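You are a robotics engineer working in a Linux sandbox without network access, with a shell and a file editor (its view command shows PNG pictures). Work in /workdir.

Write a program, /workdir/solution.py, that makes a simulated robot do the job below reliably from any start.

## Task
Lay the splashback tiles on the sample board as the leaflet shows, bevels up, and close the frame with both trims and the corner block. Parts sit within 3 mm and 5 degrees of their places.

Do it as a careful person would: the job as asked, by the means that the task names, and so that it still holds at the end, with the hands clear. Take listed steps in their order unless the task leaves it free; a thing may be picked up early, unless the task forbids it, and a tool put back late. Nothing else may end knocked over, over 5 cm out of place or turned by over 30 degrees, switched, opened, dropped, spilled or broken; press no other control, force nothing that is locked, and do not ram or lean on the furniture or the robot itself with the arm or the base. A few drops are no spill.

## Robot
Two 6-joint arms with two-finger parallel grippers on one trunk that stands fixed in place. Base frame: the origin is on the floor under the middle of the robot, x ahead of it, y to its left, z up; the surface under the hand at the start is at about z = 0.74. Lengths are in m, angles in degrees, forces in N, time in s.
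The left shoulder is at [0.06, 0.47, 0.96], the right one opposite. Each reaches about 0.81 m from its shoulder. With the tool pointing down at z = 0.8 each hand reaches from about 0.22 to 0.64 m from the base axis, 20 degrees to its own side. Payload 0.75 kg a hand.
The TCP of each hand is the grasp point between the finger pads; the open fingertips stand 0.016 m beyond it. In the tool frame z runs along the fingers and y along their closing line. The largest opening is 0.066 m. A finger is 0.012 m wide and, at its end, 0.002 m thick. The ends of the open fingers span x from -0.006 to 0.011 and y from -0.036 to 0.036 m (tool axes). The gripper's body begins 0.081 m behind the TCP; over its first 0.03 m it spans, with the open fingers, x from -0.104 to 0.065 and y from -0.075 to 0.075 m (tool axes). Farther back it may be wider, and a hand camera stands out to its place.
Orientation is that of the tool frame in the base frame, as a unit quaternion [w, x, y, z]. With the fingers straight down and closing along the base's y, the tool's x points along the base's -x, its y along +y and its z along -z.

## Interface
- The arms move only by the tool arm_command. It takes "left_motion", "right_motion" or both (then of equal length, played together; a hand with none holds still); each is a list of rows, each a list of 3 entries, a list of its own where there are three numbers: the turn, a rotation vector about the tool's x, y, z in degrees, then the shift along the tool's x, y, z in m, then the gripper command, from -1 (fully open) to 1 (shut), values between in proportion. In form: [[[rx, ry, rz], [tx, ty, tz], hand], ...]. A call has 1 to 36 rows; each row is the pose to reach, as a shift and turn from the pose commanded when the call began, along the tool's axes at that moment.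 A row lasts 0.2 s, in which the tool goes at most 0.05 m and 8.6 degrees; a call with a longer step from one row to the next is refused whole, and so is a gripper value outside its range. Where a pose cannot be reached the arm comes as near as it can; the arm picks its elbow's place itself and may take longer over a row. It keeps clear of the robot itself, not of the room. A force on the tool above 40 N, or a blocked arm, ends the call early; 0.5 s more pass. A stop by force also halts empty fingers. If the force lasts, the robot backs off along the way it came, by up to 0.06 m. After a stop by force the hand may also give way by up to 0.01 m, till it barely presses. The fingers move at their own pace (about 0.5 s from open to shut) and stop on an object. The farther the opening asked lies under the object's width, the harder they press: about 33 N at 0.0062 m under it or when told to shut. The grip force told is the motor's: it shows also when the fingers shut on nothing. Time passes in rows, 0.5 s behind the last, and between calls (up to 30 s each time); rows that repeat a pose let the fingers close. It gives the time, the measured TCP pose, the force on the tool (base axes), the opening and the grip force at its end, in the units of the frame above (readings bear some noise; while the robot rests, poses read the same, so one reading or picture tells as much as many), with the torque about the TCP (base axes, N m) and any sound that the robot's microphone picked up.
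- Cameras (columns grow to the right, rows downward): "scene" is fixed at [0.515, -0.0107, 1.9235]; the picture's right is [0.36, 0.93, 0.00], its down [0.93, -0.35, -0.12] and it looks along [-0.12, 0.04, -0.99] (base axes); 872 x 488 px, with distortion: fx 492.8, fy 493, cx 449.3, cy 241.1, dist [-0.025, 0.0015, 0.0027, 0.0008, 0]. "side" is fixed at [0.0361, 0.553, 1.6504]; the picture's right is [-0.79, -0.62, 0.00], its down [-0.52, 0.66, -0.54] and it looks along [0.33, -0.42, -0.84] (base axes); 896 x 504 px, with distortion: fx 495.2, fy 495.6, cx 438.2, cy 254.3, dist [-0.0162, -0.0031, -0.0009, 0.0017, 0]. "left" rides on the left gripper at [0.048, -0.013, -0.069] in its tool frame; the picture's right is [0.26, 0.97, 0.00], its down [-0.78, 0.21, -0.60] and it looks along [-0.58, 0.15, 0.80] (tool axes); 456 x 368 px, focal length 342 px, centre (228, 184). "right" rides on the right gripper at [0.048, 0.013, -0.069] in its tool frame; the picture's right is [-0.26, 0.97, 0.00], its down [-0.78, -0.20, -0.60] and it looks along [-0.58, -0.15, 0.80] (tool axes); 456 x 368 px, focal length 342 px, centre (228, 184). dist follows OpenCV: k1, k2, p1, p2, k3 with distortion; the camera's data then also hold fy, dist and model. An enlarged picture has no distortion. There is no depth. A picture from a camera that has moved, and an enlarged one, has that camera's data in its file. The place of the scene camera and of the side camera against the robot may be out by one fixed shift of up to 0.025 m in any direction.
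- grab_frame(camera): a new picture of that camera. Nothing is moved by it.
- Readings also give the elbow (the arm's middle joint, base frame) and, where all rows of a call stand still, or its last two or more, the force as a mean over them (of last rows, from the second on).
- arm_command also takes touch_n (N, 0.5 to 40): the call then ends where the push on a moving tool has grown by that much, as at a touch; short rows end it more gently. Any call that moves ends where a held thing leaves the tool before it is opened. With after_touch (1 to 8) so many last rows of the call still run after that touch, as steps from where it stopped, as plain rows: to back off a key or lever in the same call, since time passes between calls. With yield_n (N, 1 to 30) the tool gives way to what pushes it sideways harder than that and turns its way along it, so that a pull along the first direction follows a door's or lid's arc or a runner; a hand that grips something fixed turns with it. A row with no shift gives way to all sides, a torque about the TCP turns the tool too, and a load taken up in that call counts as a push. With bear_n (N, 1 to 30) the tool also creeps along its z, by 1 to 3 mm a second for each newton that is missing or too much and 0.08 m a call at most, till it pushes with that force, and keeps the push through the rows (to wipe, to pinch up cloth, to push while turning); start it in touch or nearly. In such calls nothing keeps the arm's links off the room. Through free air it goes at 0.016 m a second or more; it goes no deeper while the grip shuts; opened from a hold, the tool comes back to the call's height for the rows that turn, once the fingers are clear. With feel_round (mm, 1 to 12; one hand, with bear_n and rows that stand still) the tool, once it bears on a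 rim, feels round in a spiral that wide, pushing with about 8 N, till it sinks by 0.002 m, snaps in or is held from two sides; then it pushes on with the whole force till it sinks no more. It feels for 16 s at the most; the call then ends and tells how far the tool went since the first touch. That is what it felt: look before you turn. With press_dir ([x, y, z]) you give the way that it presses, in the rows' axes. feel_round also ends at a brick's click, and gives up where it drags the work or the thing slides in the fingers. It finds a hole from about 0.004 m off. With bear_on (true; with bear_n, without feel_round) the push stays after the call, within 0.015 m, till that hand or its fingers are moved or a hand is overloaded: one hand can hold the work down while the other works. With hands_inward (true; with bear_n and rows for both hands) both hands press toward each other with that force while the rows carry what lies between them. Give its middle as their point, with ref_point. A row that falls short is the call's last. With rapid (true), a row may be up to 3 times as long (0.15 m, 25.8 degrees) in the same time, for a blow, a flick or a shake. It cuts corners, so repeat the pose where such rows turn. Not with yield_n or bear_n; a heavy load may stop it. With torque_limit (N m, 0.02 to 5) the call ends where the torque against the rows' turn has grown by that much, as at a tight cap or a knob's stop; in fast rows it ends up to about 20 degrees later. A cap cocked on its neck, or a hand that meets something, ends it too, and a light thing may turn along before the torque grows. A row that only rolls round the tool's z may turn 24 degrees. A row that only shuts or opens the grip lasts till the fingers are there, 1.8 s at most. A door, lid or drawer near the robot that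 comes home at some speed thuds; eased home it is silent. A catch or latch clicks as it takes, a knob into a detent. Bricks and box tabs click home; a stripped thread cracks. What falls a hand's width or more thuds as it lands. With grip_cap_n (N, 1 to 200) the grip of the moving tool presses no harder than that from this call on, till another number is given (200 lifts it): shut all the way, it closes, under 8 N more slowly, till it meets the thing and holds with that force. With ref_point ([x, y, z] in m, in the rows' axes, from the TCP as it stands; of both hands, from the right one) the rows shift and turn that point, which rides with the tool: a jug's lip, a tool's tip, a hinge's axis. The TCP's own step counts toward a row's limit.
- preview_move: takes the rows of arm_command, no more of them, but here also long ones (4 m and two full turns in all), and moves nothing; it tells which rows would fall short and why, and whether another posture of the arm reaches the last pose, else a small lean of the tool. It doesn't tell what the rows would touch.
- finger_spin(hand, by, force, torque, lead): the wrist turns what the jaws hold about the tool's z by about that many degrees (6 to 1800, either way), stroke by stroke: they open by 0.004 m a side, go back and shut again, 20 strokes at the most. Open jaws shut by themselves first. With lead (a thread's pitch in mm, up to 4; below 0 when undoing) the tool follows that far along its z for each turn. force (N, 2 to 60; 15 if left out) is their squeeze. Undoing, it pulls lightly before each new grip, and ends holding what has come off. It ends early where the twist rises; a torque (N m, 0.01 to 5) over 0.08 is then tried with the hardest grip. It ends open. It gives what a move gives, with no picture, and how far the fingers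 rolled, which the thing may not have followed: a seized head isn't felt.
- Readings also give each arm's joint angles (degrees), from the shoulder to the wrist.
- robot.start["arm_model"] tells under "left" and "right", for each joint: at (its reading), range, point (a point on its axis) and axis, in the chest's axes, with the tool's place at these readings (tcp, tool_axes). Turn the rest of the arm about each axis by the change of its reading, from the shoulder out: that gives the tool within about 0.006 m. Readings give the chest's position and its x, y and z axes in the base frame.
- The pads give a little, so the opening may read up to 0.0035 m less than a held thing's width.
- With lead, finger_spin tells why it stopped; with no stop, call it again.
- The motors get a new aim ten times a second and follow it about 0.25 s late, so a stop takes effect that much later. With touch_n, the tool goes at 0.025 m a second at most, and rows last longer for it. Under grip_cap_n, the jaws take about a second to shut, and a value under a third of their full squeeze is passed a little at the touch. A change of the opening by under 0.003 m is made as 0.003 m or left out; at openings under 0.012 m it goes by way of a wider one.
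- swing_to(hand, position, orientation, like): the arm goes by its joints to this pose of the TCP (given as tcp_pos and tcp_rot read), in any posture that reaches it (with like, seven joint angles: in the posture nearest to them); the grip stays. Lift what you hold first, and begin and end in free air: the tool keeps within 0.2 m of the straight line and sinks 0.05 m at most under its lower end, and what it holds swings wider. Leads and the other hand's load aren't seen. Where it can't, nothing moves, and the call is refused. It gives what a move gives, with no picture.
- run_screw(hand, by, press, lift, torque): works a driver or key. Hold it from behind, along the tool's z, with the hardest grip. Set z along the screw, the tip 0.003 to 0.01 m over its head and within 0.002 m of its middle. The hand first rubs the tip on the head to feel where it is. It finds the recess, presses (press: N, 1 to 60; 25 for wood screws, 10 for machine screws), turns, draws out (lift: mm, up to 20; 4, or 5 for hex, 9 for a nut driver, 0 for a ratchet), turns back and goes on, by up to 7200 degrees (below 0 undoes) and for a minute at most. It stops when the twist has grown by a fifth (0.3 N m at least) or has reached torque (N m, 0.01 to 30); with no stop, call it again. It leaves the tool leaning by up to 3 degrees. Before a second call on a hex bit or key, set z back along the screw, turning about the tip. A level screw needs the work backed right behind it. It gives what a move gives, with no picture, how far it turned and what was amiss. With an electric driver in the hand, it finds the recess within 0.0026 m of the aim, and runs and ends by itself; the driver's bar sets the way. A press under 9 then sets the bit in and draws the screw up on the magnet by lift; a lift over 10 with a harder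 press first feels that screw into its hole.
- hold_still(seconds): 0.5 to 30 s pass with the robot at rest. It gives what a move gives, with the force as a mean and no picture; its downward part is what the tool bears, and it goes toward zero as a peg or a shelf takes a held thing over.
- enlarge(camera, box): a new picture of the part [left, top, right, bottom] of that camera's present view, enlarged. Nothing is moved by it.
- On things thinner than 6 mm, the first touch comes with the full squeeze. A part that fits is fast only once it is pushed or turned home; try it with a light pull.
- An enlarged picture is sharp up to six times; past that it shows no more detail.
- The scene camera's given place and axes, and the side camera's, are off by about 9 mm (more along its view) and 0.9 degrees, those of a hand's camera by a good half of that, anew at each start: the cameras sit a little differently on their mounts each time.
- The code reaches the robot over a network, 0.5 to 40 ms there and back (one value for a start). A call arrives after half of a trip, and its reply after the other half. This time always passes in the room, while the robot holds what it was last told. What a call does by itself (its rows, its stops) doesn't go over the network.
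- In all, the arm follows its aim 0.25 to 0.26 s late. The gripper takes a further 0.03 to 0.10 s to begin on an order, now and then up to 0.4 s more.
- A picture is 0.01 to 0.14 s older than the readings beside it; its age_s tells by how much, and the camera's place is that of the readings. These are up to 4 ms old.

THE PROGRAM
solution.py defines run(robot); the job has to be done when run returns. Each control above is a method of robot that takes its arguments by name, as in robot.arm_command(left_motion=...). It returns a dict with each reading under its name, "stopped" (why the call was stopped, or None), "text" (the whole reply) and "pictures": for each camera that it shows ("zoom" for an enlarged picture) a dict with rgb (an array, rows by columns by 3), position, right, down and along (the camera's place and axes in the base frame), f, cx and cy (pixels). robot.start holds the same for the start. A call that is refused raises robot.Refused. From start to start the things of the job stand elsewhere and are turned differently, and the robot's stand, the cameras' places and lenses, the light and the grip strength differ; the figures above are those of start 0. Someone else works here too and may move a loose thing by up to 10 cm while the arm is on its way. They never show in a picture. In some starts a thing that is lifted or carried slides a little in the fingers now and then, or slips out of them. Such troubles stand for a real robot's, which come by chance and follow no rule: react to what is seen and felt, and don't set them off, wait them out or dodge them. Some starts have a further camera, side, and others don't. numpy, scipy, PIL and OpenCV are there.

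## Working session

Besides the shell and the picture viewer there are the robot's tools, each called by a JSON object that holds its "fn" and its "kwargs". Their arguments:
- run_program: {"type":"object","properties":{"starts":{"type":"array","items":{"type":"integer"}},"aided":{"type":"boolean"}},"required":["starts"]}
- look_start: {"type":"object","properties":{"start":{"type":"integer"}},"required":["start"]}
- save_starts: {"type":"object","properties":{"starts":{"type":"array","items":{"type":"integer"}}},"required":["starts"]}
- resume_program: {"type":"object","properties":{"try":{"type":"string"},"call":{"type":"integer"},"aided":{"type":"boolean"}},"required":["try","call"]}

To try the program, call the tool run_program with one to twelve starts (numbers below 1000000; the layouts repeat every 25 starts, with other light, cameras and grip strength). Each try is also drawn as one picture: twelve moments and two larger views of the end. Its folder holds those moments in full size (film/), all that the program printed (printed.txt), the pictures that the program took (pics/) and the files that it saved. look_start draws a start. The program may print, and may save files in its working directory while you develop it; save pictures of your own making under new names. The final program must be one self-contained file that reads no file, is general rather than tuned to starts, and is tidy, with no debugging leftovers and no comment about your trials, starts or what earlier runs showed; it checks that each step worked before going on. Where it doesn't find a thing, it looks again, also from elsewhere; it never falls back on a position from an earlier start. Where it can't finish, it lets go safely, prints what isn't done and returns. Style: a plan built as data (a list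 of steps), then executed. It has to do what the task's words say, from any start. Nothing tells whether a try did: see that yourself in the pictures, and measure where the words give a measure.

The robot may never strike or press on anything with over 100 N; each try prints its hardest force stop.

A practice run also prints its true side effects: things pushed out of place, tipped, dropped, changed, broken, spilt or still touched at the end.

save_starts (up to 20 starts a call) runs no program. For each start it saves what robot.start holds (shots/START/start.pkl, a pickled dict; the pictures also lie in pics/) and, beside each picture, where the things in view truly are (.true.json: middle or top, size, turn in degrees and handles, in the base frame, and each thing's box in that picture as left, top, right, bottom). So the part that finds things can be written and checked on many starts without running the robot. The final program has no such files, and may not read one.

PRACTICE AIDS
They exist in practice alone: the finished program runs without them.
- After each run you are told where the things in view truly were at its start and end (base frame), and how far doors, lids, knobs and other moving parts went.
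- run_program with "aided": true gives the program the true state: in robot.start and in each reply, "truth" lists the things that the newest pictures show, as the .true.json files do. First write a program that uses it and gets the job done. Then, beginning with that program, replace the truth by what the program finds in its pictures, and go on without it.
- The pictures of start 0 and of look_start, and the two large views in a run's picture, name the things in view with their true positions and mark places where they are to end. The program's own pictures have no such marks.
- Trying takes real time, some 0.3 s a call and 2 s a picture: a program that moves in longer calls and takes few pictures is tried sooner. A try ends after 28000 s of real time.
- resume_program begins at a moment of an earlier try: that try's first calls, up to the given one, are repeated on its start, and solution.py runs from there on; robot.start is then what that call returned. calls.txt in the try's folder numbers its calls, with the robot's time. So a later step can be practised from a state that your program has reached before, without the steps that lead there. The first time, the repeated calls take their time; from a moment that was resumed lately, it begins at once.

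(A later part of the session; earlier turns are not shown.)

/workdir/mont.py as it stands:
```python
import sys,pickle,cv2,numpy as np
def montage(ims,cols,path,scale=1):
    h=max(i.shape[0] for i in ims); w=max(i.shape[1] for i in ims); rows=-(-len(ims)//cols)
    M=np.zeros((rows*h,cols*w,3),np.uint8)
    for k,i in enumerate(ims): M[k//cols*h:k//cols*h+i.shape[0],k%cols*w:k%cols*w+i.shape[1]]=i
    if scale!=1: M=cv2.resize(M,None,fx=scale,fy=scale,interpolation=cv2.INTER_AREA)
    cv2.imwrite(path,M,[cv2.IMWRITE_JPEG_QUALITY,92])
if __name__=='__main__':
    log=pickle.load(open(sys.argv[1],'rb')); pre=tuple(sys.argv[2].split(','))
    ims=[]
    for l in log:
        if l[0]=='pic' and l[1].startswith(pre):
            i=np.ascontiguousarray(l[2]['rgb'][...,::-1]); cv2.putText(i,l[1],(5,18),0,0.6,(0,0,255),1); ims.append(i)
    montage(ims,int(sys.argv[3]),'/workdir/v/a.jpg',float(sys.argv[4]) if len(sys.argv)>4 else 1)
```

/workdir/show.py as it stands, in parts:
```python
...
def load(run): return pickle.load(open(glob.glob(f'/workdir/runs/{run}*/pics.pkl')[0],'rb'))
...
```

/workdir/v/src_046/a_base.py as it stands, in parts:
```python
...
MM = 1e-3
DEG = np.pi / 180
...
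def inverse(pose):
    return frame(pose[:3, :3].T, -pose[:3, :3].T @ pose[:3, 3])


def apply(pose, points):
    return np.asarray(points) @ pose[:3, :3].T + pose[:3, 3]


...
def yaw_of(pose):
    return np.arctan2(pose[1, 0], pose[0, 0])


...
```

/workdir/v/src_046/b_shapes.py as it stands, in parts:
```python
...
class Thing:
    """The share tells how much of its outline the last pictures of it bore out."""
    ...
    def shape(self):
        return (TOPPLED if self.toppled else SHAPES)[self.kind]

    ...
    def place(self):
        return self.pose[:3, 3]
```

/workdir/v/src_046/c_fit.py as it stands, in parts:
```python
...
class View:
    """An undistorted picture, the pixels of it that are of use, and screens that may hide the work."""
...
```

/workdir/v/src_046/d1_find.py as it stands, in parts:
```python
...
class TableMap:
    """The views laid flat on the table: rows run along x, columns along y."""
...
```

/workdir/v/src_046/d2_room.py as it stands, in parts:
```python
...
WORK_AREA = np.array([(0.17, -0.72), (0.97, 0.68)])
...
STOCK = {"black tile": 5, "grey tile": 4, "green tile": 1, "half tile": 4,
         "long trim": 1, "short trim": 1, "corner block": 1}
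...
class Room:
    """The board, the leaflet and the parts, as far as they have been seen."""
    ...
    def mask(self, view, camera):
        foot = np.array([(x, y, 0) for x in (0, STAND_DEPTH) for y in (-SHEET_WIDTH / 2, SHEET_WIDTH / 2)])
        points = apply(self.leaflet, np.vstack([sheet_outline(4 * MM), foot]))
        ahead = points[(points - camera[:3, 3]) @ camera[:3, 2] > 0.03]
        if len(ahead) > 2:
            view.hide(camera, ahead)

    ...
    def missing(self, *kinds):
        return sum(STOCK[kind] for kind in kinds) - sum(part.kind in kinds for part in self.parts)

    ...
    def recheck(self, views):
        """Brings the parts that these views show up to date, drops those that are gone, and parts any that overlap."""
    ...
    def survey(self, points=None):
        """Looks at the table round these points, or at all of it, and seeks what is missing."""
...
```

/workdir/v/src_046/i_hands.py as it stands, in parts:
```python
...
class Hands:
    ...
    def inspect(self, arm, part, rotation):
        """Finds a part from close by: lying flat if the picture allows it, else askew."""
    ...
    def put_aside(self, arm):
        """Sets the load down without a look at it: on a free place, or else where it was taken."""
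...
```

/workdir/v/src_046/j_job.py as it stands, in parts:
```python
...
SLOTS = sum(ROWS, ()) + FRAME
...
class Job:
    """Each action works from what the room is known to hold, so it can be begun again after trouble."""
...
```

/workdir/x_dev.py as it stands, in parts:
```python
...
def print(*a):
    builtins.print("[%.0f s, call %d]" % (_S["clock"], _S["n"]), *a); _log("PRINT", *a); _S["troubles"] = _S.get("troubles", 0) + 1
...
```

{"fn": "run_program", "kwargs": {"starts": [215,216,217,218,219,220,221,222,223,224,225,226]}}

```text
start 215: the program ran to its end; ended at 1511 s after 913 calls; force stops 0; side effects: none; picture: runs/046_start215/film.png
truly, at the start (base frame, m): black tile middle [0.535, 0.461, 0.745], turned -169.0 degrees; black tile middle [0.349, 0.391, 0.745], turned 45.0 degrees; black tile middle [0.486, -0.52, 0.745], turned -112.0 degrees; grey half tile middle [0.36, -0.456, 0.745], turned 177.0 degrees; grey tile middle [0.358, 0.176, 0.745], turned -22.0 degrees; grey tile middle [0.566, 0.341, 0.745], turned -146.0 degrees; grey half tile middle [0.526, -0.293, 0.745], turned 40.0 degrees; black tile middle [0.608, 0.19, 0.745], turned 166.0 degrees; green tile middle [0.361, -0.304, 0.745], turned -88.0 degrees; black tile middle [0.687, 0.31, 0.745], turned -94.0 degrees; grey half tile middle [0.66, -0.37, 0.745], turned -91.0 degrees; grey tile middle [0.461, 0.303, 0.745], turned -81.0 degrees; grey tile middle [0.479, 0.178, 0.745], turned -53.0 degrees; grey half tile middle [0.463, -0.408, 0.745], turned -128.0 degrees; short oak trim middle [0.591, -0.389, 0.747], turned -92.0 degrees; long oak trim middle [0.316, -0.056, 0.747], turned -87.0 degrees
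truly, at the end (base frame, m): black tile middle [0.492, 0.05, 0.757], turned 90.0 degrees; black tile middle [0.59, 0.05, 0.757], turned 90.0 degrees; black tile middle [0.59, -0.049, 0.757], turned -90.0 degrees; grey half tile middle [0.442, 0.075, 0.757], turned 0.0 degrees; grey tile middle [0.442, -0.1, 0.757], turned 90.0 degrees; grey tile middle [0.541, -0.098, 0.757], turned 90.0 degrees; grey half tile middle [0.541, 0.075, 0.757], turned -180.0 degrees; black tile middle [0.59, -0.149, 0.757], turned 90.0 degrees; green tile middle [0.492, -0.049, 0.757], turned -90.0 degrees; black tile middle [0.492, -0.149, 0.757], turned -90.0 degrees; grey half tile middle [0.442, -0.174, 0.757], turned -90.0 degrees; grey tile middle [0.541, 0.001, 0.757], turned 90.0 degrees; grey tile middle [0.442, 0.0, 0.757], turned -89.0 degrees; grey half tile middle [0.541, -0.173, 0.757], turned -90.0 degrees; short oak trim middle [0.515, -0.207, 0.759], turned -180.0 degrees; long oak trim middle [0.407, -0.049, 0.759], turned -90.0 degrees
Trouble: the grey tile does not lie well in the fingers.
All tiles are laid and the frame is closed.

start 216: the program ran to its end; ended at 1405 s after 925 calls; force stops 0; side effects: none; picture: runs/046_start216/film.png
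truly, at the start (base frame, m): black tile middle [0.437, 0.366, 0.745], turned 87.0 degrees; black tile middle [0.446, 0.114, 0.745], turned -87.0 degrees; black tile middle [0.342, -0.51, 0.745], turned 3.0 degrees; grey half tile middle [0.525, -0.408, 0.745], turned 22.0 degrees; grey tile middle [0.355, 0.157, 0.745], turned -116.0 degrees; grey tile middle [0.521, 0.248, 0.745], turned -84.0 degrees; grey half tile middle [0.367, -0.409, 0.745], turned -111.0 degrees; black tile middle [0.667, 0.142, 0.745], turned -142.0 degrees; green tile middle [0.379, -0.657, 0.745], turned 39.0 degrees; black tile middle [0.713, 0.276, 0.745], turned -130.0 degrees; grey half tile middle [0.614, -0.623, 0.745], turned -115.0 degrees; grey tile middle [0.442, 0.251, 0.745], turned -90.0 degrees; grey tile middle [0.558, 0.107, 0.745], turned -101.0 degrees; grey half tile middle [0.445, -0.482, 0.745], turned -12.0 degrees; short oak trim middle [0.649, -0.505, 0.747], turned 18.0 degrees; long oak trim middle [0.332, -0.085, 0.747], turned -84.0 degrees
truly, at the end (base frame, m): black tile middle [0.59, -0.249, 0.757], turned 90.0 degrees; black tile middle [0.59, -0.149, 0.757], turned -90.0 degrees; black tile middle [0.59, -0.05, 0.757], turned -90.0 degrees; grey half tile middle [0.541, -0.025, 0.757], turned 90.0 degrees; grey tile middle [0.541, -0.1, 0.757], turned -90.0 degrees; grey tile middle [0.541, -0.199, 0.757], turned -90.0 degrees; grey half tile middle [0.442, -0.273, 0.757], turned -91.0 degrees; black tile middle [0.491, -0.248, 0.757], turned -89.0 degrees; green tile middle [0.491, -0.149, 0.757], turned 91.0 degrees; black tile middle [0.491, -0.05, 0.757], turned 90.0 degrees; grey half tile middle [0.442, -0.025, 0.757], turned -90.0 degrees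; grey tile middle [0.442, -0.199, 0.757], turned -91.0 degrees; grey tile middle [0.441, -0.1, 0.757], turned -90.0 degrees; grey half tile middle [0.541, -0.273, 0.757], turned 0.0 degrees; short oak trim middle [0.515, -0.307, 0.759], turned -180.0 degrees; long oak trim middle [0.408, -0.15, 0.759], turned -90.0 degrees
Trouble: the left arm was stopped: stopped in row 10 (left hand): the held thing left the tool; the commanded pose is now the measured one.
Trouble: the grey tile is not where it should be.
All tiles are laid and the frame is closed.

start 217: the program ran to its end; ended at 1252 s after 822 calls; force stops 0; side effects: none; picture: runs/046_start217/film.png
truly, at the start (base frame, m): black tile middle [0.296, 0.334, 0.745], turned -78.0 degrees; black tile middle [0.39, 0.215, 0.745], turned -89.0 degrees; black tile middle [0.307, -0.291, 0.745], turned -87.0 degrees; grey half tile middle [0.463, -0.298, 0.745], turned -56.0 degrees; grey tile middle [0.289, 0.216, 0.745], turned -21.0 degrees; grey tile middle [0.477, 0.473, 0.745], turned -114.0 degrees; grey half tile middle [0.397, -0.416, 0.745], turned -124.0 degrees; black tile middle [0.651, 0.222, 0.745], turned -173.0 degrees; green tile middle [0.486, -0.584, 0.745], turned -17.0 degrees; black tile middle [0.627, 0.353, 0.745], turned 34.0 degrees; grey half tile middle [0.303, -0.433, 0.745], turned 34.0 degrees; grey tile middle [0.494, 0.345, 0.745], turned 64.0 degrees; grey tile middle [0.514, 0.218, 0.745], turned 18.0 degrees; grey half tile middle [0.552, -0.251, 0.745], turned -68.0 degrees; short oak trim middle [0.636, -0.386, 0.747], turned 26.0 degrees; long oak trim middle [0.303, -0.076, 0.747], turned -82.0 degrees
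truly, at the end (base frame, m): black tile middle [0.442, 0.049, 0.757], turned -90.0 degrees; black tile middle [0.54, -0.148, 0.757], turned -90.0 degrees; black tile middle [0.54, -0.049, 0.757], turned 90.0 degrees; grey half tile middle [0.491, -0.173, 0.757], turned 0.0 degrees; grey tile middle [0.392, -0.1, 0.757], turned 89.0 degrees; grey tile middle [0.393, -0.001, 0.757], turned 90.0 degrees; grey half tile middle [0.392, 0.074, 0.757], turned 90.0 degrees; black tile middle [0.442, -0.149, 0.757], turned 90.0 degrees; green tile middle [0.442, -0.05, 0.757], turned 90.0 degrees; black tile middle [0.54, 0.05, 0.757], turned -90.0 degrees; grey half tile middle [0.391, -0.174, 0.757], turned -1.0 degrees; grey tile middle [0.491, -0.099, 0.757], turned 90.0 degrees; grey tile middle [0.491, 0.0, 0.757], turned -90.0 degrees; grey half tile middle [0.491, 0.074, 0.757], turned -90.0 degrees; short oak trim middle [0.465, -0.207, 0.759], turned 0.0 degrees; long oak trim middle [0.357, -0.05, 0.759], turned -90.0 degrees
All tiles are laid and the frame is closed.

start 218: the program ran to its end; ended at 1350 s after 839 calls; force stops 0; side effects: none; picture: runs/046_start218/film.png
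truly, at the start (base frame, m): black tile middle [0.543, 0.245, 0.745], turned -88.0 degrees; black tile middle [0.371, 0.263, 0.745], turned -88.0 degrees; black tile middle [0.322, -0.352, 0.745], turned -142.0 degrees; grey half tile middle [0.414, -0.236, 0.745], turned -98.0 degrees; grey tile middle [0.301, 0.292, 0.745], turned -86.0 degrees; grey tile middle [0.473, 0.412, 0.745], turned -79.0 degrees; grey half tile middle [0.703, -0.391, 0.745], turned 165.0 degrees; black tile middle [0.688, 0.279, 0.745], turned -168.0 degrees; green tile middle [0.371, -0.537, 0.745], turned 176.0 degrees; black tile middle [0.614, 0.432, 0.745], turned 114.0 degrees; grey half tile middle [0.54, -0.455, 0.745], turned 155.0 degrees; grey tile middle [0.373, 0.419, 0.745], turned -130.0 degrees; grey tile middle [0.452, 0.235, 0.745], turned -76.0 degrees; grey half tile middle [0.423, -0.317, 0.745], turned -18.0 degrees; short oak trim middle [0.624, -0.294, 0.747], turned -167.0 degrees; long oak trim middle [0.309, -0.085, 0.747], turned -84.0 degrees
truly, at the end (base frame, m): black tile middle [0.442, 0.1, 0.757], turned -90.0 degrees; black tile middle [0.442, -0.098, 0.757], turned 91.0 degrees; black tile middle [0.54, -0.098, 0.757], turned 90.0 degrees; grey half tile middle [0.491, -0.123, 0.757], turned 0.0 degrees; grey tile middle [0.491, -0.049, 0.757], turned 90.0 degrees; grey tile middle [0.393, 0.049, 0.757], turned -90.0 degrees; grey half tile middle [0.393, -0.128, 0.757], turned -179.0 degrees; black tile middle [0.54, 0.0, 0.757], turned 90.0 degrees; green tile middle [0.442, 0.0, 0.757], turned 90.0 degrees; black tile middle [0.54, 0.099, 0.757], turned 90.0 degrees; grey half tile middle [0.491, 0.124, 0.757], turned 180.0 degrees;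 grey tile middle [0.409, -0.012, 0.767], turned -93.0 degrees; grey tile middle [0.491, 0.049, 0.757], turned -90.0 degrees; grey half tile middle [0.391, 0.124, 0.757], turned 90.0 degrees; short oak trim middle [0.624, -0.294, 0.747], turned -167.0 degrees; long oak trim middle [0.309, -0.085, 0.747], turned -84.0 degrees
Trouble: the right arm was stopped: stopped in row 5 (right hand): the held thing left the tool; the commanded pose is now the measured one.
Trouble: the left arm was stopped: stopped in row 25 (left hand): the held thing left the tool; the commanded pose is now the measured one.
Trouble: the grey tile is not where it should be.
Trouble: the grey tile is not where it should be.
Trouble: the grey tile is not where it should be.
Trouble: the grey tile is not where it should be.
Trouble: the grey tile is not where it should be.
Trouble: the grey tile is not where it should be.
Trouble: the grey tile is not where it should be.
Trouble: the grey tile is not where it should be.
Not done: the grey tile in row 4, place 3; the half tile in row 4, place 4; the corner block on the corner pin; the long trim on the near pins; the short trim on the right pins.

start 219: the program ran to its end; ended at 1589 s after 1002 calls; force stops 0; side effects: none; picture: runs/046_start219/film.png
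truly, at the start (base frame, m): black tile middle [0.36, 0.338, 0.745], turned 111.0 degrees; black tile middle [0.442, 0.214, 0.745], turned -79.0 degrees; black tile middle [0.335, -0.275, 0.745], turned -97.0 degrees; grey half tile middle [0.634, -0.317, 0.745], turned 106.0 degrees; grey tile middle [0.329, 0.208, 0.745], turned -85.0 degrees; grey tile middle [0.527, 0.363, 0.745], turned -103.0 degrees; grey half tile middle [0.644, -0.421, 0.745], turned -79.0 degrees; black tile middle [0.63, 0.197, 0.745], turned -86.0 degrees; green tile middle [0.429, -0.526, 0.745], turned -15.0 degrees; black tile middle [0.733, 0.372, 0.745], turned -96.0 degrees; grey half tile middle [0.358, -0.398, 0.745], turned -13.0 degrees; grey tile middle [0.472, 0.5, 0.745], turned 158.0 degrees; grey tile middle [0.538, 0.214, 0.745], turned -97.0 degrees; grey half tile middle [0.494, -0.343, 0.745], turned 136.0 degrees; short oak trim middle [0.531, -0.526, 0.747], turned -105.0 degrees; long oak trim middle [0.313, -0.027, 0.747], turned -91.0 degrees
truly, at the end (base frame, m): black tile middle [0.59, 0.05, 0.757], turned -90.0 degrees; black tile middle [0.59, -0.148, 0.757], turned -90.0 degrees; black tile middle [0.59, -0.049, 0.757], turned 90.0 degrees; grey half tile middle [0.442, -0.173, 0.757], turned 89.0 degrees; grey tile middle [0.442, -0.099, 0.757], turned 89.0 degrees; grey tile middle [0.541, -0.099, 0.757], turned -90.0 degrees; grey half tile middle [0.541, -0.173, 0.757], turned 0.0 degrees; black tile middle [0.492, 0.05, 0.757], turned -90.0 degrees; green tile middle [0.492, -0.049, 0.757], turned 90.0 degrees; black tile middle [0.492, -0.148, 0.757], turned -90.0 degrees; grey half tile middle [0.442, 0.074, 0.757], turned 180.0 degrees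; grey tile middle [0.441, 0.0, 0.757], turned 90.0 degrees; grey tile middle [0.541, 0.001, 0.757], turned -90.0 degrees; grey half tile middle [0.541, 0.074, 0.757], turned 90.0 degrees; short oak trim middle [0.515, -0.207, 0.759], turned -180.0 degrees; long oak trim middle [0.407, -0.05, 0.759], turned -90.0 degrees
All tiles are laid and the frame is closed.

start 220: the program ran to its end; ended at 1309 s after 856 calls; force stops 0; side effects: none; picture: runs/046_start220/film.png
truly, at the start (base frame, m): black tile middle [0.287, 0.579, 0.745], turned -48.0 degrees; black tile middle [0.383, 0.446, 0.745], turned -103.0 degrees; black tile middle [0.296, -0.031, 0.745], turned -35.0 degrees; grey half tile middle [0.475, -0.354, 0.745], turned 20.0 degrees; grey tile middle [0.272, 0.454, 0.745], turned -86.0 degrees; grey tile middle [0.446, 0.615, 0.745], turned 22.0 degrees; grey half tile middle [0.405, -0.059, 0.745], turned -83.0 degrees; black tile middle [0.564, 0.511, 0.745], turned -87.0 degrees; green tile middle [0.304, -0.232, 0.745], turned 101.0 degrees; black tile middle [0.699, 0.657, 0.745], turned -161.0 degrees; grey half tile middle [0.383, -0.177, 0.745], turned -105.0 degrees; grey tile middle [0.658, 0.5, 0.745], turned 101.0 degrees; grey tile middle [0.485, 0.449, 0.745], turned -96.0 degrees; grey half tile middle [0.493, -0.035, 0.745], turned 69.0 degrees; short oak trim middle [0.578, -0.171, 0.747], turned -84.0 degrees; long oak trim middle [0.265, 0.235, 0.747], turned -90.0 degrees
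truly, at the end (base frame, m): black tile middle [0.442, 0.3, 0.757], turned -90.0 degrees; black tile middle [0.54, 0.101, 0.757], turned 90.0 degrees; black tile middle [0.54, 0.299, 0.757], turned -90.0 degrees; grey half tile middle [0.392, 0.324, 0.757], turned 90.0 degrees; grey tile middle [0.392, 0.25, 0.757], turned -90.0 degrees; grey tile middle [0.491, 0.251, 0.757], turned -90.0 degrees; grey half tile middle [0.491, 0.324, 0.757], turned -90.0 degrees; black tile middle [0.54, 0.2, 0.757], turned -90.0 degrees; green tile middle [0.442, 0.2, 0.757], turned -90.0 degrees; black tile middle [0.442, 0.102, 0.757], turned 91.0 degrees; grey half tile middle [0.391, 0.077, 0.757], turned 91.0 degrees; grey tile middle [0.391, 0.151, 0.757], turned 91.0 degrees; grey tile middle [0.491, 0.15, 0.757], turned -90.0 degrees; grey half tile middle [0.491, 0.076, 0.757], turned 90.0 degrees; short oak trim middle [0.465, 0.043, 0.759], turned 180.0 degrees; long oak trim middle [0.357, 0.2, 0.759], turned 90.0 degrees
All tiles are laid and the frame is closed.

start 221: the program ran to its end; ended at 1754 s after 1072 calls; force stops 0; side effects: none; picture: runs/046_start221/film.png
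truly, at the start (base frame, m): black tile middle [0.385, 0.407, 0.745], turned 91.0 degrees; black tile middle [0.479, 0.237, 0.745], turned -94.0 degrees; black tile middle [0.396, -0.294, 0.745], turned 137.0 degrees; grey half tile middle [0.497, -0.231, 0.745], turned -71.0 degrees; grey tile middle [0.383, 0.254, 0.745], turned 87.0 degrees; grey tile middle [0.726, 0.513, 0.745], turned -177.0 degrees; grey half tile middle [0.523, -0.355, 0.745], turned 147.0 degrees; black tile middle [0.724, 0.236, 0.745], turned -111.0 degrees; green tile middle [0.4, -0.465, 0.745], turned 130.0 degrees; black tile middle [0.597, 0.45, 0.745], turned -119.0 degrees; grey half tile middle [0.554, -0.441, 0.745], turned 25.0 degrees; grey tile middle [0.477, 0.431, 0.745], turned -47.0 degrees; grey tile middle [0.607, 0.28, 0.745], turned -87.0 degrees; grey half tile middle [0.612, -0.255, 0.745], turned 136.0 degrees; short oak trim middle [0.772, -0.357, 0.747], turned 9.0 degrees; long oak trim middle [0.378, -0.02, 0.747], turned -89.0 degrees
truly, at the end (base frame, m): black tile middle [0.542, 0.099, 0.757], turned 90.0 degrees; black tile middle [0.64, -0.099, 0.757], turned -90.0 degrees; black tile middle [0.64, 0.0, 0.757], turned -90.0 degrees; grey half tile middle [0.491, 0.124, 0.757], turned 0.0 degrees; grey tile middle [0.591, -0.049, 0.757], turned -90.0 degrees; grey tile middle [0.493, -0.05, 0.757], turned 90.0 degrees; grey half tile middle [0.492, -0.123, 0.757], turned 90.0 degrees; black tile middle [0.542, -0.099, 0.757], turned 90.0 degrees; green tile middle [0.542, 0.0, 0.757], turned 90.0 degrees; black tile middle [0.64, 0.099, 0.757], turned 90.0 degrees; grey half tile middle [0.591, -0.124, 0.757], turned 90.0 degrees; grey tile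 middle [0.493, 0.05, 0.757], turned -90.0 degrees; grey tile middle [0.591, 0.051, 0.757], turned -90.0 degrees; grey half tile middle [0.591, 0.124, 0.757], turned 90.0 degrees; short oak trim middle [0.565, -0.157, 0.759], turned 0.0 degrees; long oak trim middle [0.458, 0.0, 0.759], turned -90.0 degrees
All tiles are laid and the frame is closed.

start 222: the program ran to its end; ended at 1316 s after 889 calls; force stops 0; side effects: none; picture: runs/046_start222/film.png
truly, at the start (base frame, m): black tile middle [0.364, 0.38, 0.745], turned -56.0 degrees; black tile middle [0.446, 0.201, 0.745], turned -90.0 degrees; black tile middle [0.403, -0.33, 0.745], turned -60.0 degrees; grey half tile middle [0.627, -0.252, 0.745], turned -171.0 degrees; grey tile middle [0.336, 0.174, 0.745], turned -105.0 degrees; grey tile middle [0.487, 0.305, 0.745], turned -164.0 degrees; grey half tile middle [0.688, -0.369, 0.745], turned -58.0 degrees; black tile middle [0.726, 0.242, 0.745], turned -19.0 degrees; green tile middle [0.445, -0.568, 0.745], turned -158.0 degrees; black tile middle [0.647, 0.45, 0.745], turned -91.0 degrees; grey half tile middle [0.403, -0.469, 0.745], turned -17.0 degrees; grey tile middle [0.491, 0.484, 0.745], turned -32.0 degrees; grey tile middle [0.598, 0.191, 0.745], turned 65.0 degrees; grey half tile middle [0.537, -0.316, 0.745], turned 29.0 degrees; short oak trim middle [0.609, -0.462, 0.747], turned -176.0 degrees; long oak trim middle [0.313, -0.067, 0.747], turned -89.0 degrees
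truly, at the end (base frame, m): black tile middle [0.59, 0.05, 0.757], turned 90.0 degrees; black tile middle [0.59, -0.147, 0.757], turned -90.0 degrees; black tile middle [0.59, -0.049, 0.757], turned -90.0 degrees; grey half tile middle [0.442, -0.173, 0.757], turned 180.0 degrees; grey tile middle [0.541, -0.099, 0.757], turned -90.0 degrees; grey tile middle [0.443, 0.001, 0.757], turned 90.0 degrees; grey half tile middle [0.442, 0.074, 0.757], turned -90.0 degrees; black tile middle [0.492, -0.148, 0.757], turned -90.0 degrees; green tile middle [0.492, -0.049, 0.757], turned -90.0 degrees; black tile middle [0.491, 0.05, 0.757], turned -90.0 degrees; grey half tile middle [0.541, -0.173, 0.757], turned 90.0 degrees; grey tile middle [0.541, 0.0, 0.757], turned 90.0 degrees; grey tile middle [0.442, -0.099, 0.757], turned 90.0 degrees; grey half tile middle [0.541, 0.074, 0.757], turned 180.0 degrees; short oak trim middle [0.515, -0.207, 0.759], turned 180.0 degrees; long oak trim middle [0.408, -0.05, 0.759], turned -90.0 degrees
Trouble: the grey tile does not go down.
All tiles are laid and the frame is closed.

start 223: the program ran to its end; ended at 1324 s after 848 calls; force stops 1, the hardest at 40 N; side effects: none; picture: runs/046_start223/film.png
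truly, at the start (base frame, m): black tile middle [0.283, 0.395, 0.745], turned -96.0 degrees; black tile middle [0.389, 0.209, 0.745], turned -69.0 degrees; black tile middle [0.305, -0.286, 0.745], turned -86.0 degrees; grey half tile middle [0.455, -0.269, 0.745], turned 125.0 degrees; grey tile middle [0.282, 0.18, 0.745], turned 48.0 degrees; grey tile middle [0.474, 0.348, 0.745], turned -77.0 degrees; grey half tile middle [0.681, -0.346, 0.745], turned -143.0 degrees; black tile middle [0.662, 0.233, 0.745], turned -151.0 degrees; green tile middle [0.31, -0.427, 0.745], turned -171.0 degrees; black tile middle [0.668, 0.358, 0.745], turned -59.0 degrees; grey half tile middle [0.526, -0.411, 0.745], turned 85.0 degrees; grey tile middle [0.369, 0.376, 0.745], turned -74.0 degrees; grey tile middle [0.514, 0.222, 0.745], turned 93.0 degrees; grey half tile middle [0.431, -0.353, 0.745], turned -4.0 degrees; short oak trim middle [0.542, -0.512, 0.747], turned 10.0 degrees; long oak trim middle [0.299, -0.057, 0.747], turned -94.0 degrees
truly, at the end (base frame, m): black tile middle [0.441, 0.05, 0.757], turned 91.0 degrees; black tile middle [0.54, -0.148, 0.757], turned -90.0 degrees; black tile middle [0.54, -0.049, 0.757], turned 90.0 degrees; grey half tile middle [0.491, -0.173, 0.757], turned -180.0 degrees; grey tile middle [0.491, -0.099, 0.757], turned 90.0 degrees; grey tile middle [0.392, -0.001, 0.757], turned -90.0 degrees; grey half tile middle [0.391, 0.075, 0.757], turned -180.0 degrees; black tile middle [0.442, -0.148, 0.757], turned 91.0 degrees; green tile middle [0.442, -0.049, 0.757], turned -89.0 degrees; black tile middle [0.54, 0.049, 0.757], turned -90.0 degrees; grey half tile middle [0.491, 0.075, 0.757], turned -90.0 degrees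; grey tile middle [0.392, -0.099, 0.757], turned 90.0 degrees; grey tile middle [0.491, 0.0, 0.757], turned 90.0 degrees; grey half tile middle [0.392, -0.173, 0.757], turned 0.0 degrees; short oak trim middle [0.465, -0.207, 0.759], turned 0.0 degrees; long oak trim middle [0.358, -0.05, 0.759], turned -90.0 degrees
Trouble: the black tile has gone from under the hand.
Trouble: the black tile cannot be set down as it is held.
While letting go: the left arm was stopped: stopped in row 2 (left hand): the force on the tool passed its limit at 40 N (the readings are from after the stop); the commanded pose is now the measured one.
All tiles are laid and the frame is closed.

start 224: the program ran to its end; ended at 1275 s after 837 calls; force stops 0; side effects: none; picture: runs/046_start224/film.png
truly, at the start (base frame, m): black tile middle [0.318, 0.474, 0.745], turned 96.0 degrees; black tile middle [0.401, 0.202, 0.745], turned -89.0 degrees; black tile middle [0.31, -0.211, 0.745], turned 98.0 degrees; grey half tile middle [0.405, -0.28, 0.745], turned -158.0 degrees; grey tile middle [0.294, 0.262, 0.745], turned 26.0 degrees; grey tile middle [0.482, 0.37, 0.745], turned -79.0 degrees; grey half tile middle [0.646, -0.396, 0.745], turned -149.0 degrees; black tile middle [0.724, 0.326, 0.745], turned -74.0 degrees; green tile middle [0.336, -0.506, 0.745], turned 109.0 degrees; black tile middle [0.614, 0.32, 0.745], turned -71.0 degrees; grey half tile middle [0.518, -0.3, 0.745], turned 132.0 degrees; grey tile middle [0.398, 0.413, 0.745], turned 82.0 degrees; grey tile middle [0.484, 0.227, 0.745], turned -70.0 degrees; grey half tile middle [0.459, -0.395, 0.745], turned 117.0 degrees; short oak trim middle [0.568, -0.48, 0.747], turned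 166.0 degrees; long oak trim middle [0.285, 0.013, 0.747], turned 80.0 degrees
truly, at the end (base frame, m): black tile middle [0.442, 0.05, 0.757], turned 90.0 degrees; black tile middle [0.54, -0.149, 0.757], turned -90.0 degrees; black tile middle [0.54, -0.049, 0.757], turned -90.0 degrees; grey half tile middle [0.392, -0.173, 0.757], turned 179.0 degrees; grey tile middle [0.392, -0.098, 0.757], turned 91.0 degrees; grey tile middle [0.491, -0.099, 0.757], turned 90.0 degrees; grey half tile middle [0.392, 0.074, 0.757], turned -180.0 degrees; black tile middle [0.441, -0.149, 0.757], turned -90.0 degrees; green tile middle [0.441, -0.05, 0.757], turned -90.0 degrees; black tile middle [0.54, 0.049, 0.757], turned -90.0 degrees; grey half tile middle [0.491, 0.074, 0.757], turned -90.0 degrees; grey tile middle [0.391, 0.001, 0.757], turned 90.0 degrees; grey tile middle [0.491, 0.0, 0.757], turned -90.0 degrees; grey half tile middle [0.491, -0.174, 0.757], turned -180.0 degrees; short oak trim middle [0.465, -0.207, 0.759], turned -180.0 degrees; long oak trim middle [0.358, -0.05, 0.759], turned 90.0 degrees
Trouble: the left arm was stopped: stopped in row 17 (left hand): the held thing left the tool; the commanded pose is now the measured one.
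All tiles are laid and the frame is closed.

start 225: the program ran to its end; ended at 1291 s after 866 calls; force stops 0; side effects: none; picture: runs/046_start225/film.png
truly, at the start (base frame, m): black tile middle [0.401, 0.487, 0.745], turned 167.0 degrees; black tile middle [0.432, 0.247, 0.745], turned 84.0 degrees; black tile middle [0.524, -0.291, 0.745], turned -160.0 degrees; grey half tile middle [0.411, -0.275, 0.745], turned -2.0 degrees; grey tile middle [0.325, 0.184, 0.745], turned -112.0 degrees; grey tile middle [0.535, 0.343, 0.745], turned -84.0 degrees; grey half tile middle [0.418, -0.362, 0.745], turned -116.0 degrees; black tile middle [0.649, 0.209, 0.745], turned 28.0 degrees; green tile middle [0.415, -0.502, 0.745], turned -83.0 degrees; black tile middle [0.635, 0.335, 0.745], turned 125.0 degrees; grey half tile middle [0.336, -0.31, 0.745], turned -144.0 degrees; grey tile middle [0.428, 0.36, 0.745], turned 3.0 degrees; grey tile middle [0.541, 0.201, 0.745], turned -99.0 degrees; grey half tile middle [0.677, -0.339, 0.745], turned -143.0 degrees; short oak trim middle [0.61, -0.38, 0.747], turned -90.0 degrees; long oak trim middle [0.308, -0.065, 0.747], turned -89.0 degrees
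truly, at the end (base frame, m): black tile middle [0.492, 0.05, 0.757], turned -90.0 degrees; black tile middle [0.59, -0.149, 0.757], turned 90.0 degrees; black tile middle [0.59, -0.05, 0.757], turned 90.0 degrees; grey half tile middle [0.541, 0.074, 0.757], turned -180.0 degrees; grey tile middle [0.541, -0.099, 0.757], turned -90.0 degrees; grey tile middle [0.442, 0.0, 0.757], turned -90.0 degrees; grey half tile middle [0.541, -0.173, 0.757], turned 0.0 degrees; black tile middle [0.492, -0.149, 0.757], turned -90.0 degrees; green tile middle [0.492, -0.049, 0.757], turned 90.0 degrees; black tile middle [0.59, 0.05, 0.757], turned 90.0 degrees; grey half tile middle [0.441, 0.074, 0.757], turned 0.0 degrees; grey tile middle [0.442, -0.1, 0.757], turned 90.0 degrees; grey tile middle [0.541, 0.0, 0.757], turned -90.0 degrees; grey half tile middle [0.443, -0.174, 0.757], turned -180.0 degrees; short oak trim middle [0.515, -0.207, 0.759], turned -180.0 degrees; long oak trim middle [0.407, -0.05, 0.759], turned -90.0 degrees
All tiles are laid and the frame is closed.

start 226: the program ran to its end; ended at 1325 s after 841 calls; force stops 0; side effects: none; picture: runs/046_start226/film.png
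truly, at the start (base frame, m): black tile middle [0.339, 0.401, 0.745], turned -48.0 degrees; black tile middle [0.44, 0.215, 0.745], turned -89.0 degrees; black tile middle [0.364, -0.449, 0.745], turned 139.0 degrees; grey half tile middle [0.666, -0.305, 0.745], turned -71.0 degrees; grey tile middle [0.353, 0.216, 0.745], turned -108.0 degrees; grey tile middle [0.514, 0.363, 0.745], turned -85.0 degrees; grey half tile middle [0.509, -0.355, 0.745], turned -20.0 degrees; black tile middle [0.733, 0.282, 0.745], turned -78.0 degrees; green tile middle [0.525, -0.52, 0.745], turned 110.0 degrees; black tile middle [0.628, 0.353, 0.745], turned 18.0 degrees; grey half tile middle [0.488, -0.257, 0.745], turned -82.0 degrees; grey tile middle [0.431, 0.367, 0.745], turned -91.0 degrees; grey tile middle [0.544, 0.206, 0.745], turned -17.0 degrees; grey half tile middle [0.741, -0.407, 0.745], turned 144.0 degrees; short oak trim middle [0.6, -0.393, 0.747], turned -91.0 degrees; long oak trim middle [0.368, -0.163, 0.747], turned -76.0 degrees
truly, at the end (base frame, m): black tile middle [0.59, 0.05, 0.757], turned 90.0 degrees; black tile middle [0.59, -0.149, 0.757], turned -90.0 degrees; black tile middle [0.59, -0.049, 0.757], turned 90.0 degrees; grey half tile middle [0.441, 0.074, 0.757], turned -90.0 degrees; grey tile middle [0.443, -0.1, 0.757], turned 90.0 degrees; grey tile middle [0.541, 0.001, 0.757], turned -90.0 degrees; grey half tile middle [0.541, -0.174, 0.757], turned 90.0 degrees; black tile middle [0.492, -0.149, 0.757], turned -90.0 degrees; green tile middle [0.492, -0.049, 0.757], turned -90.0 degrees; black tile middle [0.492, 0.05, 0.757], turned -90.0 degrees; grey half tile middle [0.541, 0.074, 0.757], turned 90.0 degrees; grey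 tile middle [0.541, -0.099, 0.757], turned -90.0 degrees; grey tile middle [0.442, 0.0, 0.757], turned -90.0 degrees; grey half tile middle [0.441, -0.174, 0.757], turned 180.0 degrees; short oak trim middle [0.515, -0.207, 0.759], turned -180.0 degrees; long oak trim middle [0.407, -0.05, 0.759], turned -90.0 degrees
Trouble: the black tile is not where it should be.
All tiles are laid and the frame is closed.
```

```bash
cd /workdir
ls runs/046_start218 runs/046_start218/pics | head -12; ls runs/046_start218/pics | wc -l; ls runs/046_start218/pics | tail -40 | tr '\n' ' '; grep -n grab_frame runs/046_start218/calls.txt | tail -14 | tr '\n' ';'
```

```text
runs/046_start218:
calls.txt
film
film.png
pics
printed.txt
solution.py

runs/046_start218/pics:
000_left.json
000_left.png
000_right.json
628
862_zoom.json 862_zoom.png 863_zoom.json 863_zoom.png 864_zoom.json 864_zoom.png 865_zoom.json 865_zoom.png 866_zoom.json 866_zoom.png 867_zoom.json 867_zoom.png 870_right.json 870_right.png 876_zoom.json 876_zoom.png 877_zoom.json 877_zoom.png 878_zoom.json 878_zoom.png 879_zoom.json 879_zoom.png 880_zoom.json 880_zoom.png 881_zoom.json 881_zoom.png 882_zoom.json 882_zoom.png 883_zoom.json 883_zoom.png 884_zoom.json 884_zoom.png 885_zoom.json 885_zoom.png 886_zoom.json 886_zoom.png 887_zoom.json 887_zoom.png 890_right.json 890_right.png 731:731 1155.4 s grab_frame;733:733 1158.5 s grab_frame;738:738 1168.8 s grab_frame;740:740 1170.0 s grab_frame;741:741 1170.3 s grab_frame;743:743 1174.5 s grab_frame;745:745 1178.0 s grab_frame;747:747 1185.7 s grab_frame;749:749 1188.6 s grab_frame;754:754 1203.3 s grab_frame;774:774 1238.7 s grab_frame;794:794 1272.4 s grab_frame;814:814 1305.1 s grab_frame;834:834 1338.4 s grab_frame;
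```

```bash
cd /workdir && ls runs/046_start218/pics/*.png | grep -v zoom | tail -9 | tr '\n' ' '; python3 - <<'EOF'
import cv2,glob,numpy as np
f=[x for x in sorted(glob.glob('runs/046_start218/pics/*.png')) if 'zoom' not in x][-9:]
ims=[cv2.imread(f[k]) for k in (1,2,-1)]
cv2.imwrite('v/a.jpg',np.hstack(ims))
EOF
```

```text
runs/046_start218/pics/797_left.png runs/046_start218/pics/799_left.png runs/046_start218/pics/801_left.png runs/046_start218/pics/803_left.png runs/046_start218/pics/808_right.png runs/046_start218/pics/829_right.png runs/046_start218/pics/849_right.png runs/046_start218/pics/870_right.png runs/046_start218/pics/890_right.png 
```

View /workdir/v/a.jpg

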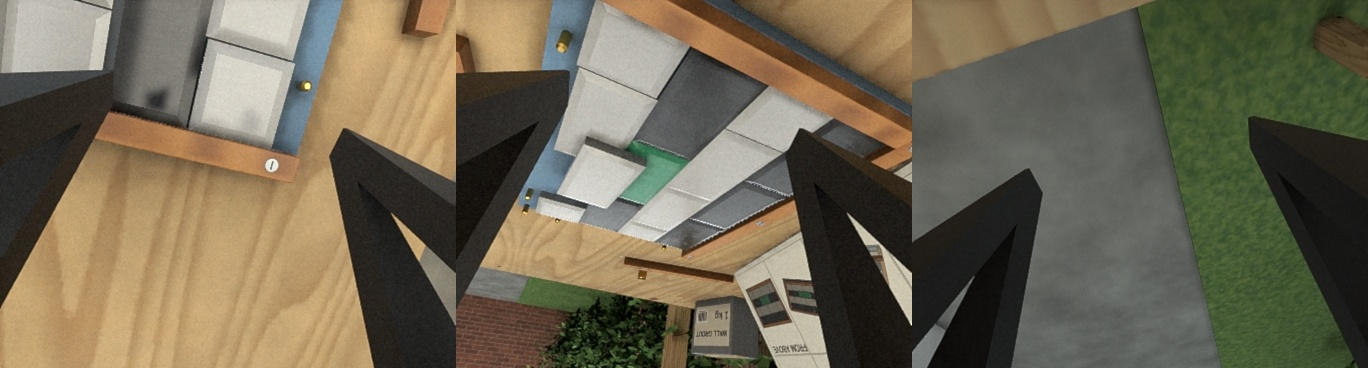

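```bash
cd /workdir && cat runs/046_start218/pics/890_right.json | tr -d ' \n' | cut -c1-400; echo; ls runs/046_start218/pics/*.png | sed 's/.*\///; s/.png//' | awk -F_ '$1>=560{printf "%s%s ", $1, substr($2,1,1)}'; echo; cat runs/046_start218/pics/887_zoom.json | tr -d ' \n' | cut -c1-500
```

```text
{"position":[0.3791,-0.6195,0.8773],"right":[0.9549,-0.227,0.1912],"down":[-0.2968,-0.7164,0.6316],"along":[-0.0064,-0.6598,-0.7514],"f":341.5,"cx":228.0,"cy":184.0,"age_s":0.024}

560z 561z 562z 563z 564z 565z 566z 567z 568z 569z 570z 571z 573r 575r 581r 589z 591r 599z 601r 609z 612r 620z 622r 630z 632l 634l 639l 647z 649l 658z 660r 669z 672l 682z 684l 686l 694z 695z 696z 697z 698z 699z 700z 701z 702z 703z 704z 705z 708r 709r 711r 712r 714r 720z 721z 722z 723z 724z 725z 726z 727z 728z 729z 730z 731z 734r 741z 742z 743z 744z 745z 746z 747z 748z 749z 750z 751z 752z 755r 761z 762z 763z 764z 765z 766z 767z 768z 769z 770z 771z 772z 775r 777r 778r 780r 783r 785r 787r 792l 794l 795l 797l 799l 801l 803l 808r 815z 816z 817z 818z 819z 820z 821z 822z 823z 824z 825z 826z 829r 835z 836z 837z 838z 839z 840z 841z 842z 843z 844z 845z 846z 849r 856z 857z 858z 859z 860z 861z 862z 863z 864z 865z 866z 867z 870r 876z 877z 878z 879z 880z 881z 882z 883z 884z 885z 886z 887z 890r 
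{"position":[0.2743,-0.3802,1.8229],"right":[0.8446,-0.5354,0.0],"down":[-0.5005,-0.7896,-0.3549],"along":[0.19,0.2998,-0.9349],"f":1453.5,"cx":-183.6,"cy":-441.0,"age_s":0.024}
```

```bash
cd /workdir && cat > fin.py <<'EOF'
# helpers for runs of the final build: pictures from pics/
from show import *
def pic(run,n):
    f=glob.glob(f'runs/{run}/pics/{n:03d}_*.png'); f=([x for x in f if 'scene' in x] or f)[0]
    d=json.load(open(f[:-3]+'json')); d['rgb']=cv2.imread(f)[...,::-1].copy(); return d
def zooms(run):
    ns=sorted(int(os.path.basename(f).split('_')[0]) for f in glob.glob(f'runs/{run}/pics/*_zoom.png')); out=[]
    for n in ns:
        if out and out[-1][-1]==n-1: out[-1].append(n)
        else: out.append([n])
    return out
def room_of(run):
    class F: start={'pictures':{'scene':pic(run,0)}}
    R=Room(F); look_with(R,run,zooms(run)[0]); R.survey(); return R
def look_with(R,run,ns): R.photograph=lambda *a:[View(pic(run,n)) for n in ns]
def parts(R): return [(p.kind[:5],*np.round(apply(inverse(R.board.pose),p.place)*1000).astype(int).tolist(),round(float(p.share),2)) for p in R.parts]
EOF
cat > t83.py <<'EOF'
from fin import *
run='046_start218'; R=room_of(run); print(parts(R)); Z=zooms(run); print([(z[0],len(z)) for z in Z][-16:])
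pickle.dump((R.camera,R.leaflet,R.front,[(t.kind,t.pose,t.toppled) for t in R.things]),open('v/r218.pkl','wb'))
ims=[]
P=np.array([0.409,-0.012,0.767])
for z in [z for z in Z if z[0] in (694,720)]:
    views=[View(pic(run,n)) for n in z]; T=TableMap(views,R.camera,*WORK_AREA); ims.append(T.rgb[::-1,::-1,::-1])
cv2.imwrite('v/a.jpg',np.uint8(np.hstack(ims)))
EOF
python3 t83.py
```

```text
[('black', -21, 96, 0, 1.0), ('grey ', -91, 261, 0, 0.93), ('grey ', -113, 85, 0, 0.98), ('black', 50, 282, 0, 1.0), ('black', -193, 114, 0, 1.0), ('black', 123, 130, 0, 0.86), ('grey ', -192, 269, 0, 0.99), ('grey ', -263, 142, 0, 1.0), ('black', -243, -501, 0, 0.96), ('green', -194, -687, 0, 0.99), ('half ', -24, -605, 0, 0.98), ('half ', -151, -384, 0, 1.0), ('half ', 140, -540, 0, 1.0), ('half ', -142, -465, 0, 0.99), ('long ', -256, -233, 0, 0.99), ('short', 59, -443, 0, 0.99), ('corne', 20, -528, 0, 1.0)]
[(599, 1), (609, 1), (620, 1), (630, 1), (647, 1), (658, 1), (669, 1), (682, 1), (694, 12), (720, 12), (741, 12), (761, 12), (815, 12), (835, 12), (856, 12), (876, 12)]
```

View /workdir/v/a.jpg

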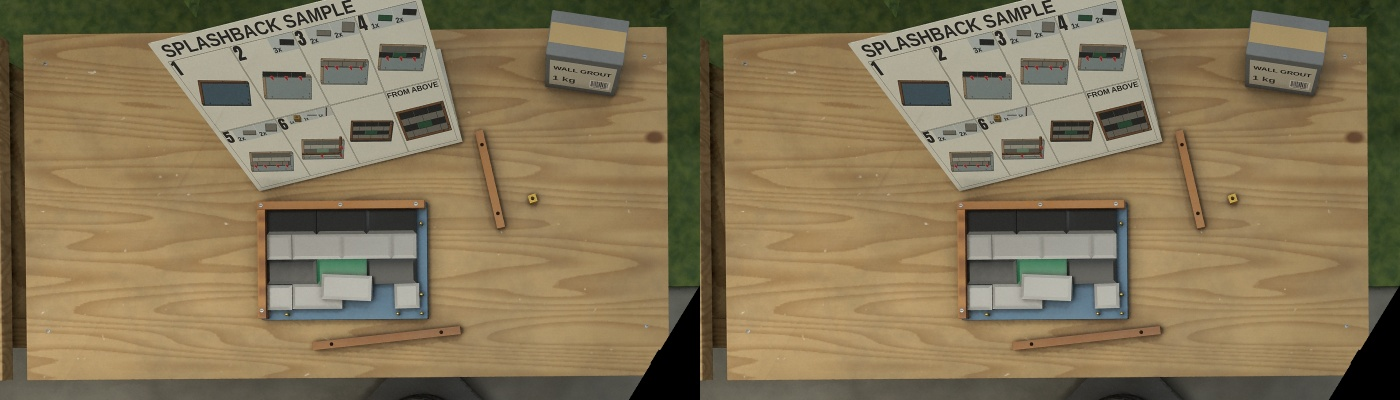

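```bash
cd /workdir && cat > t84.py <<'EOF'
from fin import *
import devlib
run='046_start218'; Z=zooms(run)
class F: start={'pictures':{'scene':pic(run,0)}}; Refused=KeyError
J=Job(F); R=J.room; R.camera,R.leaflet,R.front,th=pickle.load(open('v/r218.pkl','rb')); th=[Thing(*t) for t in th]; R.board=th[0]
R.parts=[Thing(s.kind,J.place(s,(1.3*MM,0.5*MM if k!=13 else -4*MM))) for k,s in enumerate(SLOTS[:14]) if k!=12]+[t for t in th if t.shape.holes]
for z in [z for z in Z if 560<=z[0]<694]:
    views=[View(pic(run,n)) for n in z]
    for v in views: R.mask(v,R.camera)
    T=TableMap(views,R.camera,*WORK_AREA)
    if R.memory is None: R.memory=T.rgb
    else: R.memory[T.known]=T.rgb[T.known]
R.recheck(views); print(parts(R))
ex=Room.examine
def examine(s,views,camera,kind,start):
    r=ex(s,views,camera,kind,start); print('  ex',kind,(apply(inverse(R.board.pose),start[:3,3])/MM).round(),round(yaw_of(start)/DEG),'->',r and ((apply(inverse(R.board.pose),r.place)/MM).round(),round(r.share,2))); return r
Room.examine=examine
for z in [z for z in Z if z[0] in (694,720)]:
    look_with(R,run,z); R.survey(); print(parts(R),R.missing(*STOCK))
EOF
python3 t84.py
```

```text
Traceback (most recent call last):
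  File "/workdir/t84.py", line 5, in <module>
    J=Job(F); R=J.room; R.camera,R.leaflet,R.front,th=pickle.load(open('v/r218.pkl','rb')); th=[Thing(*t) for t in th]; R.board=th[0]
  File "/workdir/src/j_job.py", line 75, in __init__
    self.hands = Hands(robot, self.room)
                 ~~~~~^^^^^^^^^^^^^^^^^^
  File "/workdir/src/i_hands.py", line 32, in __init__
    self.arms = [Arm(robot, side) for side in SHOULDERS]
                 ~~~^^^^^^^^^^^^^
  File "/workdir/src/g_arm.py", line 35, in __init__
    self.read(robot.start)
    ~~~~~~~~~^^^^^^^^^^^^^
  File "/workdir/src/g_arm.py", line 41, in read
    q = np.radians(reply[f"{side}_joint angles"])[[0, 1, 3, 4, 5, 6]] * JOINT_SIGN[side] - JOINT_ZERO
                   ~~~~~^^^^^^^^^^^^^^^^^^^^^^^^
KeyError: 'left_joint angles'
```

```bash
cd /workdir && sed -i "s/^class F: .*/F=Fake(218); F.start['pictures']['scene']=pic(run,0)/" t84.py && python3 t84.py
```

```text
[('black', -24, -49, 12, 1.0), ('black', -24, -149, 12, 1.0), ('black', -24, -247, 12, 1.0), ('half ', -74, -24, 12, 1.0), ('grey ', -74, -99, 12, 1.0), ('grey ', -74, -198, 12, 1.0), ('half ', -74, -271, 12, 1.0), ('black', -123, -49, 12, 1.0), ('green', -123, -148, 12, 1.0), ('black', -123, -247, 12, 1.0), ('half ', -173, -24, 12, 1.0), ('grey ', -172, -99, 12, 1.0), ('half ', -172, -276, 12, 0.98), ('long ', -256, -233, 0, 1.0), ('short', 59, -443, 0, 1.0), ('corne', 20, -528, 0, 1.0)]
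  ex grey tile [-153. -147.   39.] 88 -> None
  ex green tile [-123. -148.   12.] 91 -> (array([-123., -148.,   12.]), np.float64(0.7))
  ex grey tile [-172.  -99.   12.] 90 -> (array([-172.,  -99.,   12.]), np.float64(0.8))
  ex grey tile [-153. -147.   39.] 88 -> None
  ex grey tile [ 289. -580.   39.] 177 -> None
  ex grey tile [-186. -813.   39.] 149 -> None
  ex grey tile [ 270. -680.   39.] 163 -> None
  ex grey tile [-172. -201.   39.] 93 -> None
  ex grey tile [-359. -689.   39.] 93 -> None
  ex grey tile [ 372. -676.   39.] 79 -> None
  ex grey tile [ 372. -604.   39.] 88 -> None
  ex grey tile [ 278. -632.   39.] 163 -> None
  ex grey tile [-317.  504.   39.] 0 -> None
  ex green tile [-108. -822.   39.] 0 -> None
  ex green tile [ 407. -349.   39.] 14 -> None
  ex green tile [385. 319.  39.] 93 -> None
  ex green tile [ 276. -824.   39.] 0 -> None
  ex green tile [ -26. -823.   39.] 0 -> None
  ex green tile [ 387. -519.   39.] 88 -> None
  ex green tile [ 412. -639.   39.] 84 -> None
  ex green tile [ 158. -822.   39.] 0 -> None
  ex green tile [420.  33.  39.] 107 -> None
[('black', -24, -49, 12, 1.0), ('black', -24, -149, 12, 1.0), ('black', -24, -247, 12, 0.98), ('half ', -74, -24, 12, 1.0), ('grey ', -74, -99, 12, 1.0), ('grey ', -74, -198, 12, 1.0), ('half ', -74, -271, 12, 1.0), ('black', -123, -49, 12, 1.0), ('black', -123, -247, 12, 0.96), ('half ', -173, -24, 12, 0.98), ('half ', -172, -276, 12, 0.99), ('long ', -256, -233, 0, 0.98), ('short', 59, -443, 0, 1.0), ('corne', 20, -528, 0, 1.0), ('green', -123, -148, 12, 0.7), ('grey ', -172, -99, 12, 0.8)] 1
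  ex grey tile [-153. -147.   39.] 88 -> None
  ex green tile [-123. -148.   12.] 91 -> (array([-123., -148.,   12.]), np.float64(0.7))
  ex grey tile [-172.  -99.   12.] 90 -> (array([-172.,  -99.,   12.]), np.float64(0.8))
  ex grey tile [-153. -147.   39.] 88 -> None
  ex grey tile [ 289. -580.   39.] 177 -> None
  ex grey tile [-186. -813.   39.] 149 -> None
  ex grey tile [ 270. -680.   39.] 163 -> None
  ex grey tile [-172. -201.   39.] 93 -> None
  ex grey tile [-359. -689.   39.] 93 -> None
  ex grey tile [ 372. -676.   39.] 79 -> None
  ex grey tile [ 280. -634.   39.] 172 -> None
  ex grey tile [ 372. -604.   39.] 88 -> None
  ex grey tile [-317.  504.   39.] 0 -> None
  ex green tile [-110. -822.   39.] 0 -> None
  ex green tile [ 407. -349.   39.] 14 -> None
  ex green tile [385. 317.  39.] 88 -> None
  ex green tile [ -24. -823.   39.] 0 -> None
  ex green tile [ 274. -824.   39.] 0 -> None
  ex green tile [ 387. -519.   39.] 88 -> None
  ex green tile [ 152. -822.   39.] 0 -> None
  ex green tile [ 412. -639.   39.] 84 -> None
  ex green tile [384. 429.  39.] 93 -> None
[('black', -24, -49, 12, 1.0), ('black', -24, -149, 12, 1.0), ('black', -24, -247, 12, 0.98), ('half ', -74, -24, 12, 1.0), ('grey ', -74, -99, 12, 1.0), ('grey ', -74, -198, 12, 1.0), ('half ', -74, -271, 12, 1.0), ('black', -123, -49, 12, 1.0), ('black', -123, -247, 12, 0.96), ('half ', -173, -24, 12, 0.98), ('half ', -172, -276, 12, 0.98), ('long ', -256, -233, 0, 0.97), ('short', 59, -443, 0, 1.0), ('corne', 20, -528, 0, 1.0), ('green', -123, -148, 12, 0.7), ('grey ', -172, -99, 12, 0.8)] 1
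```

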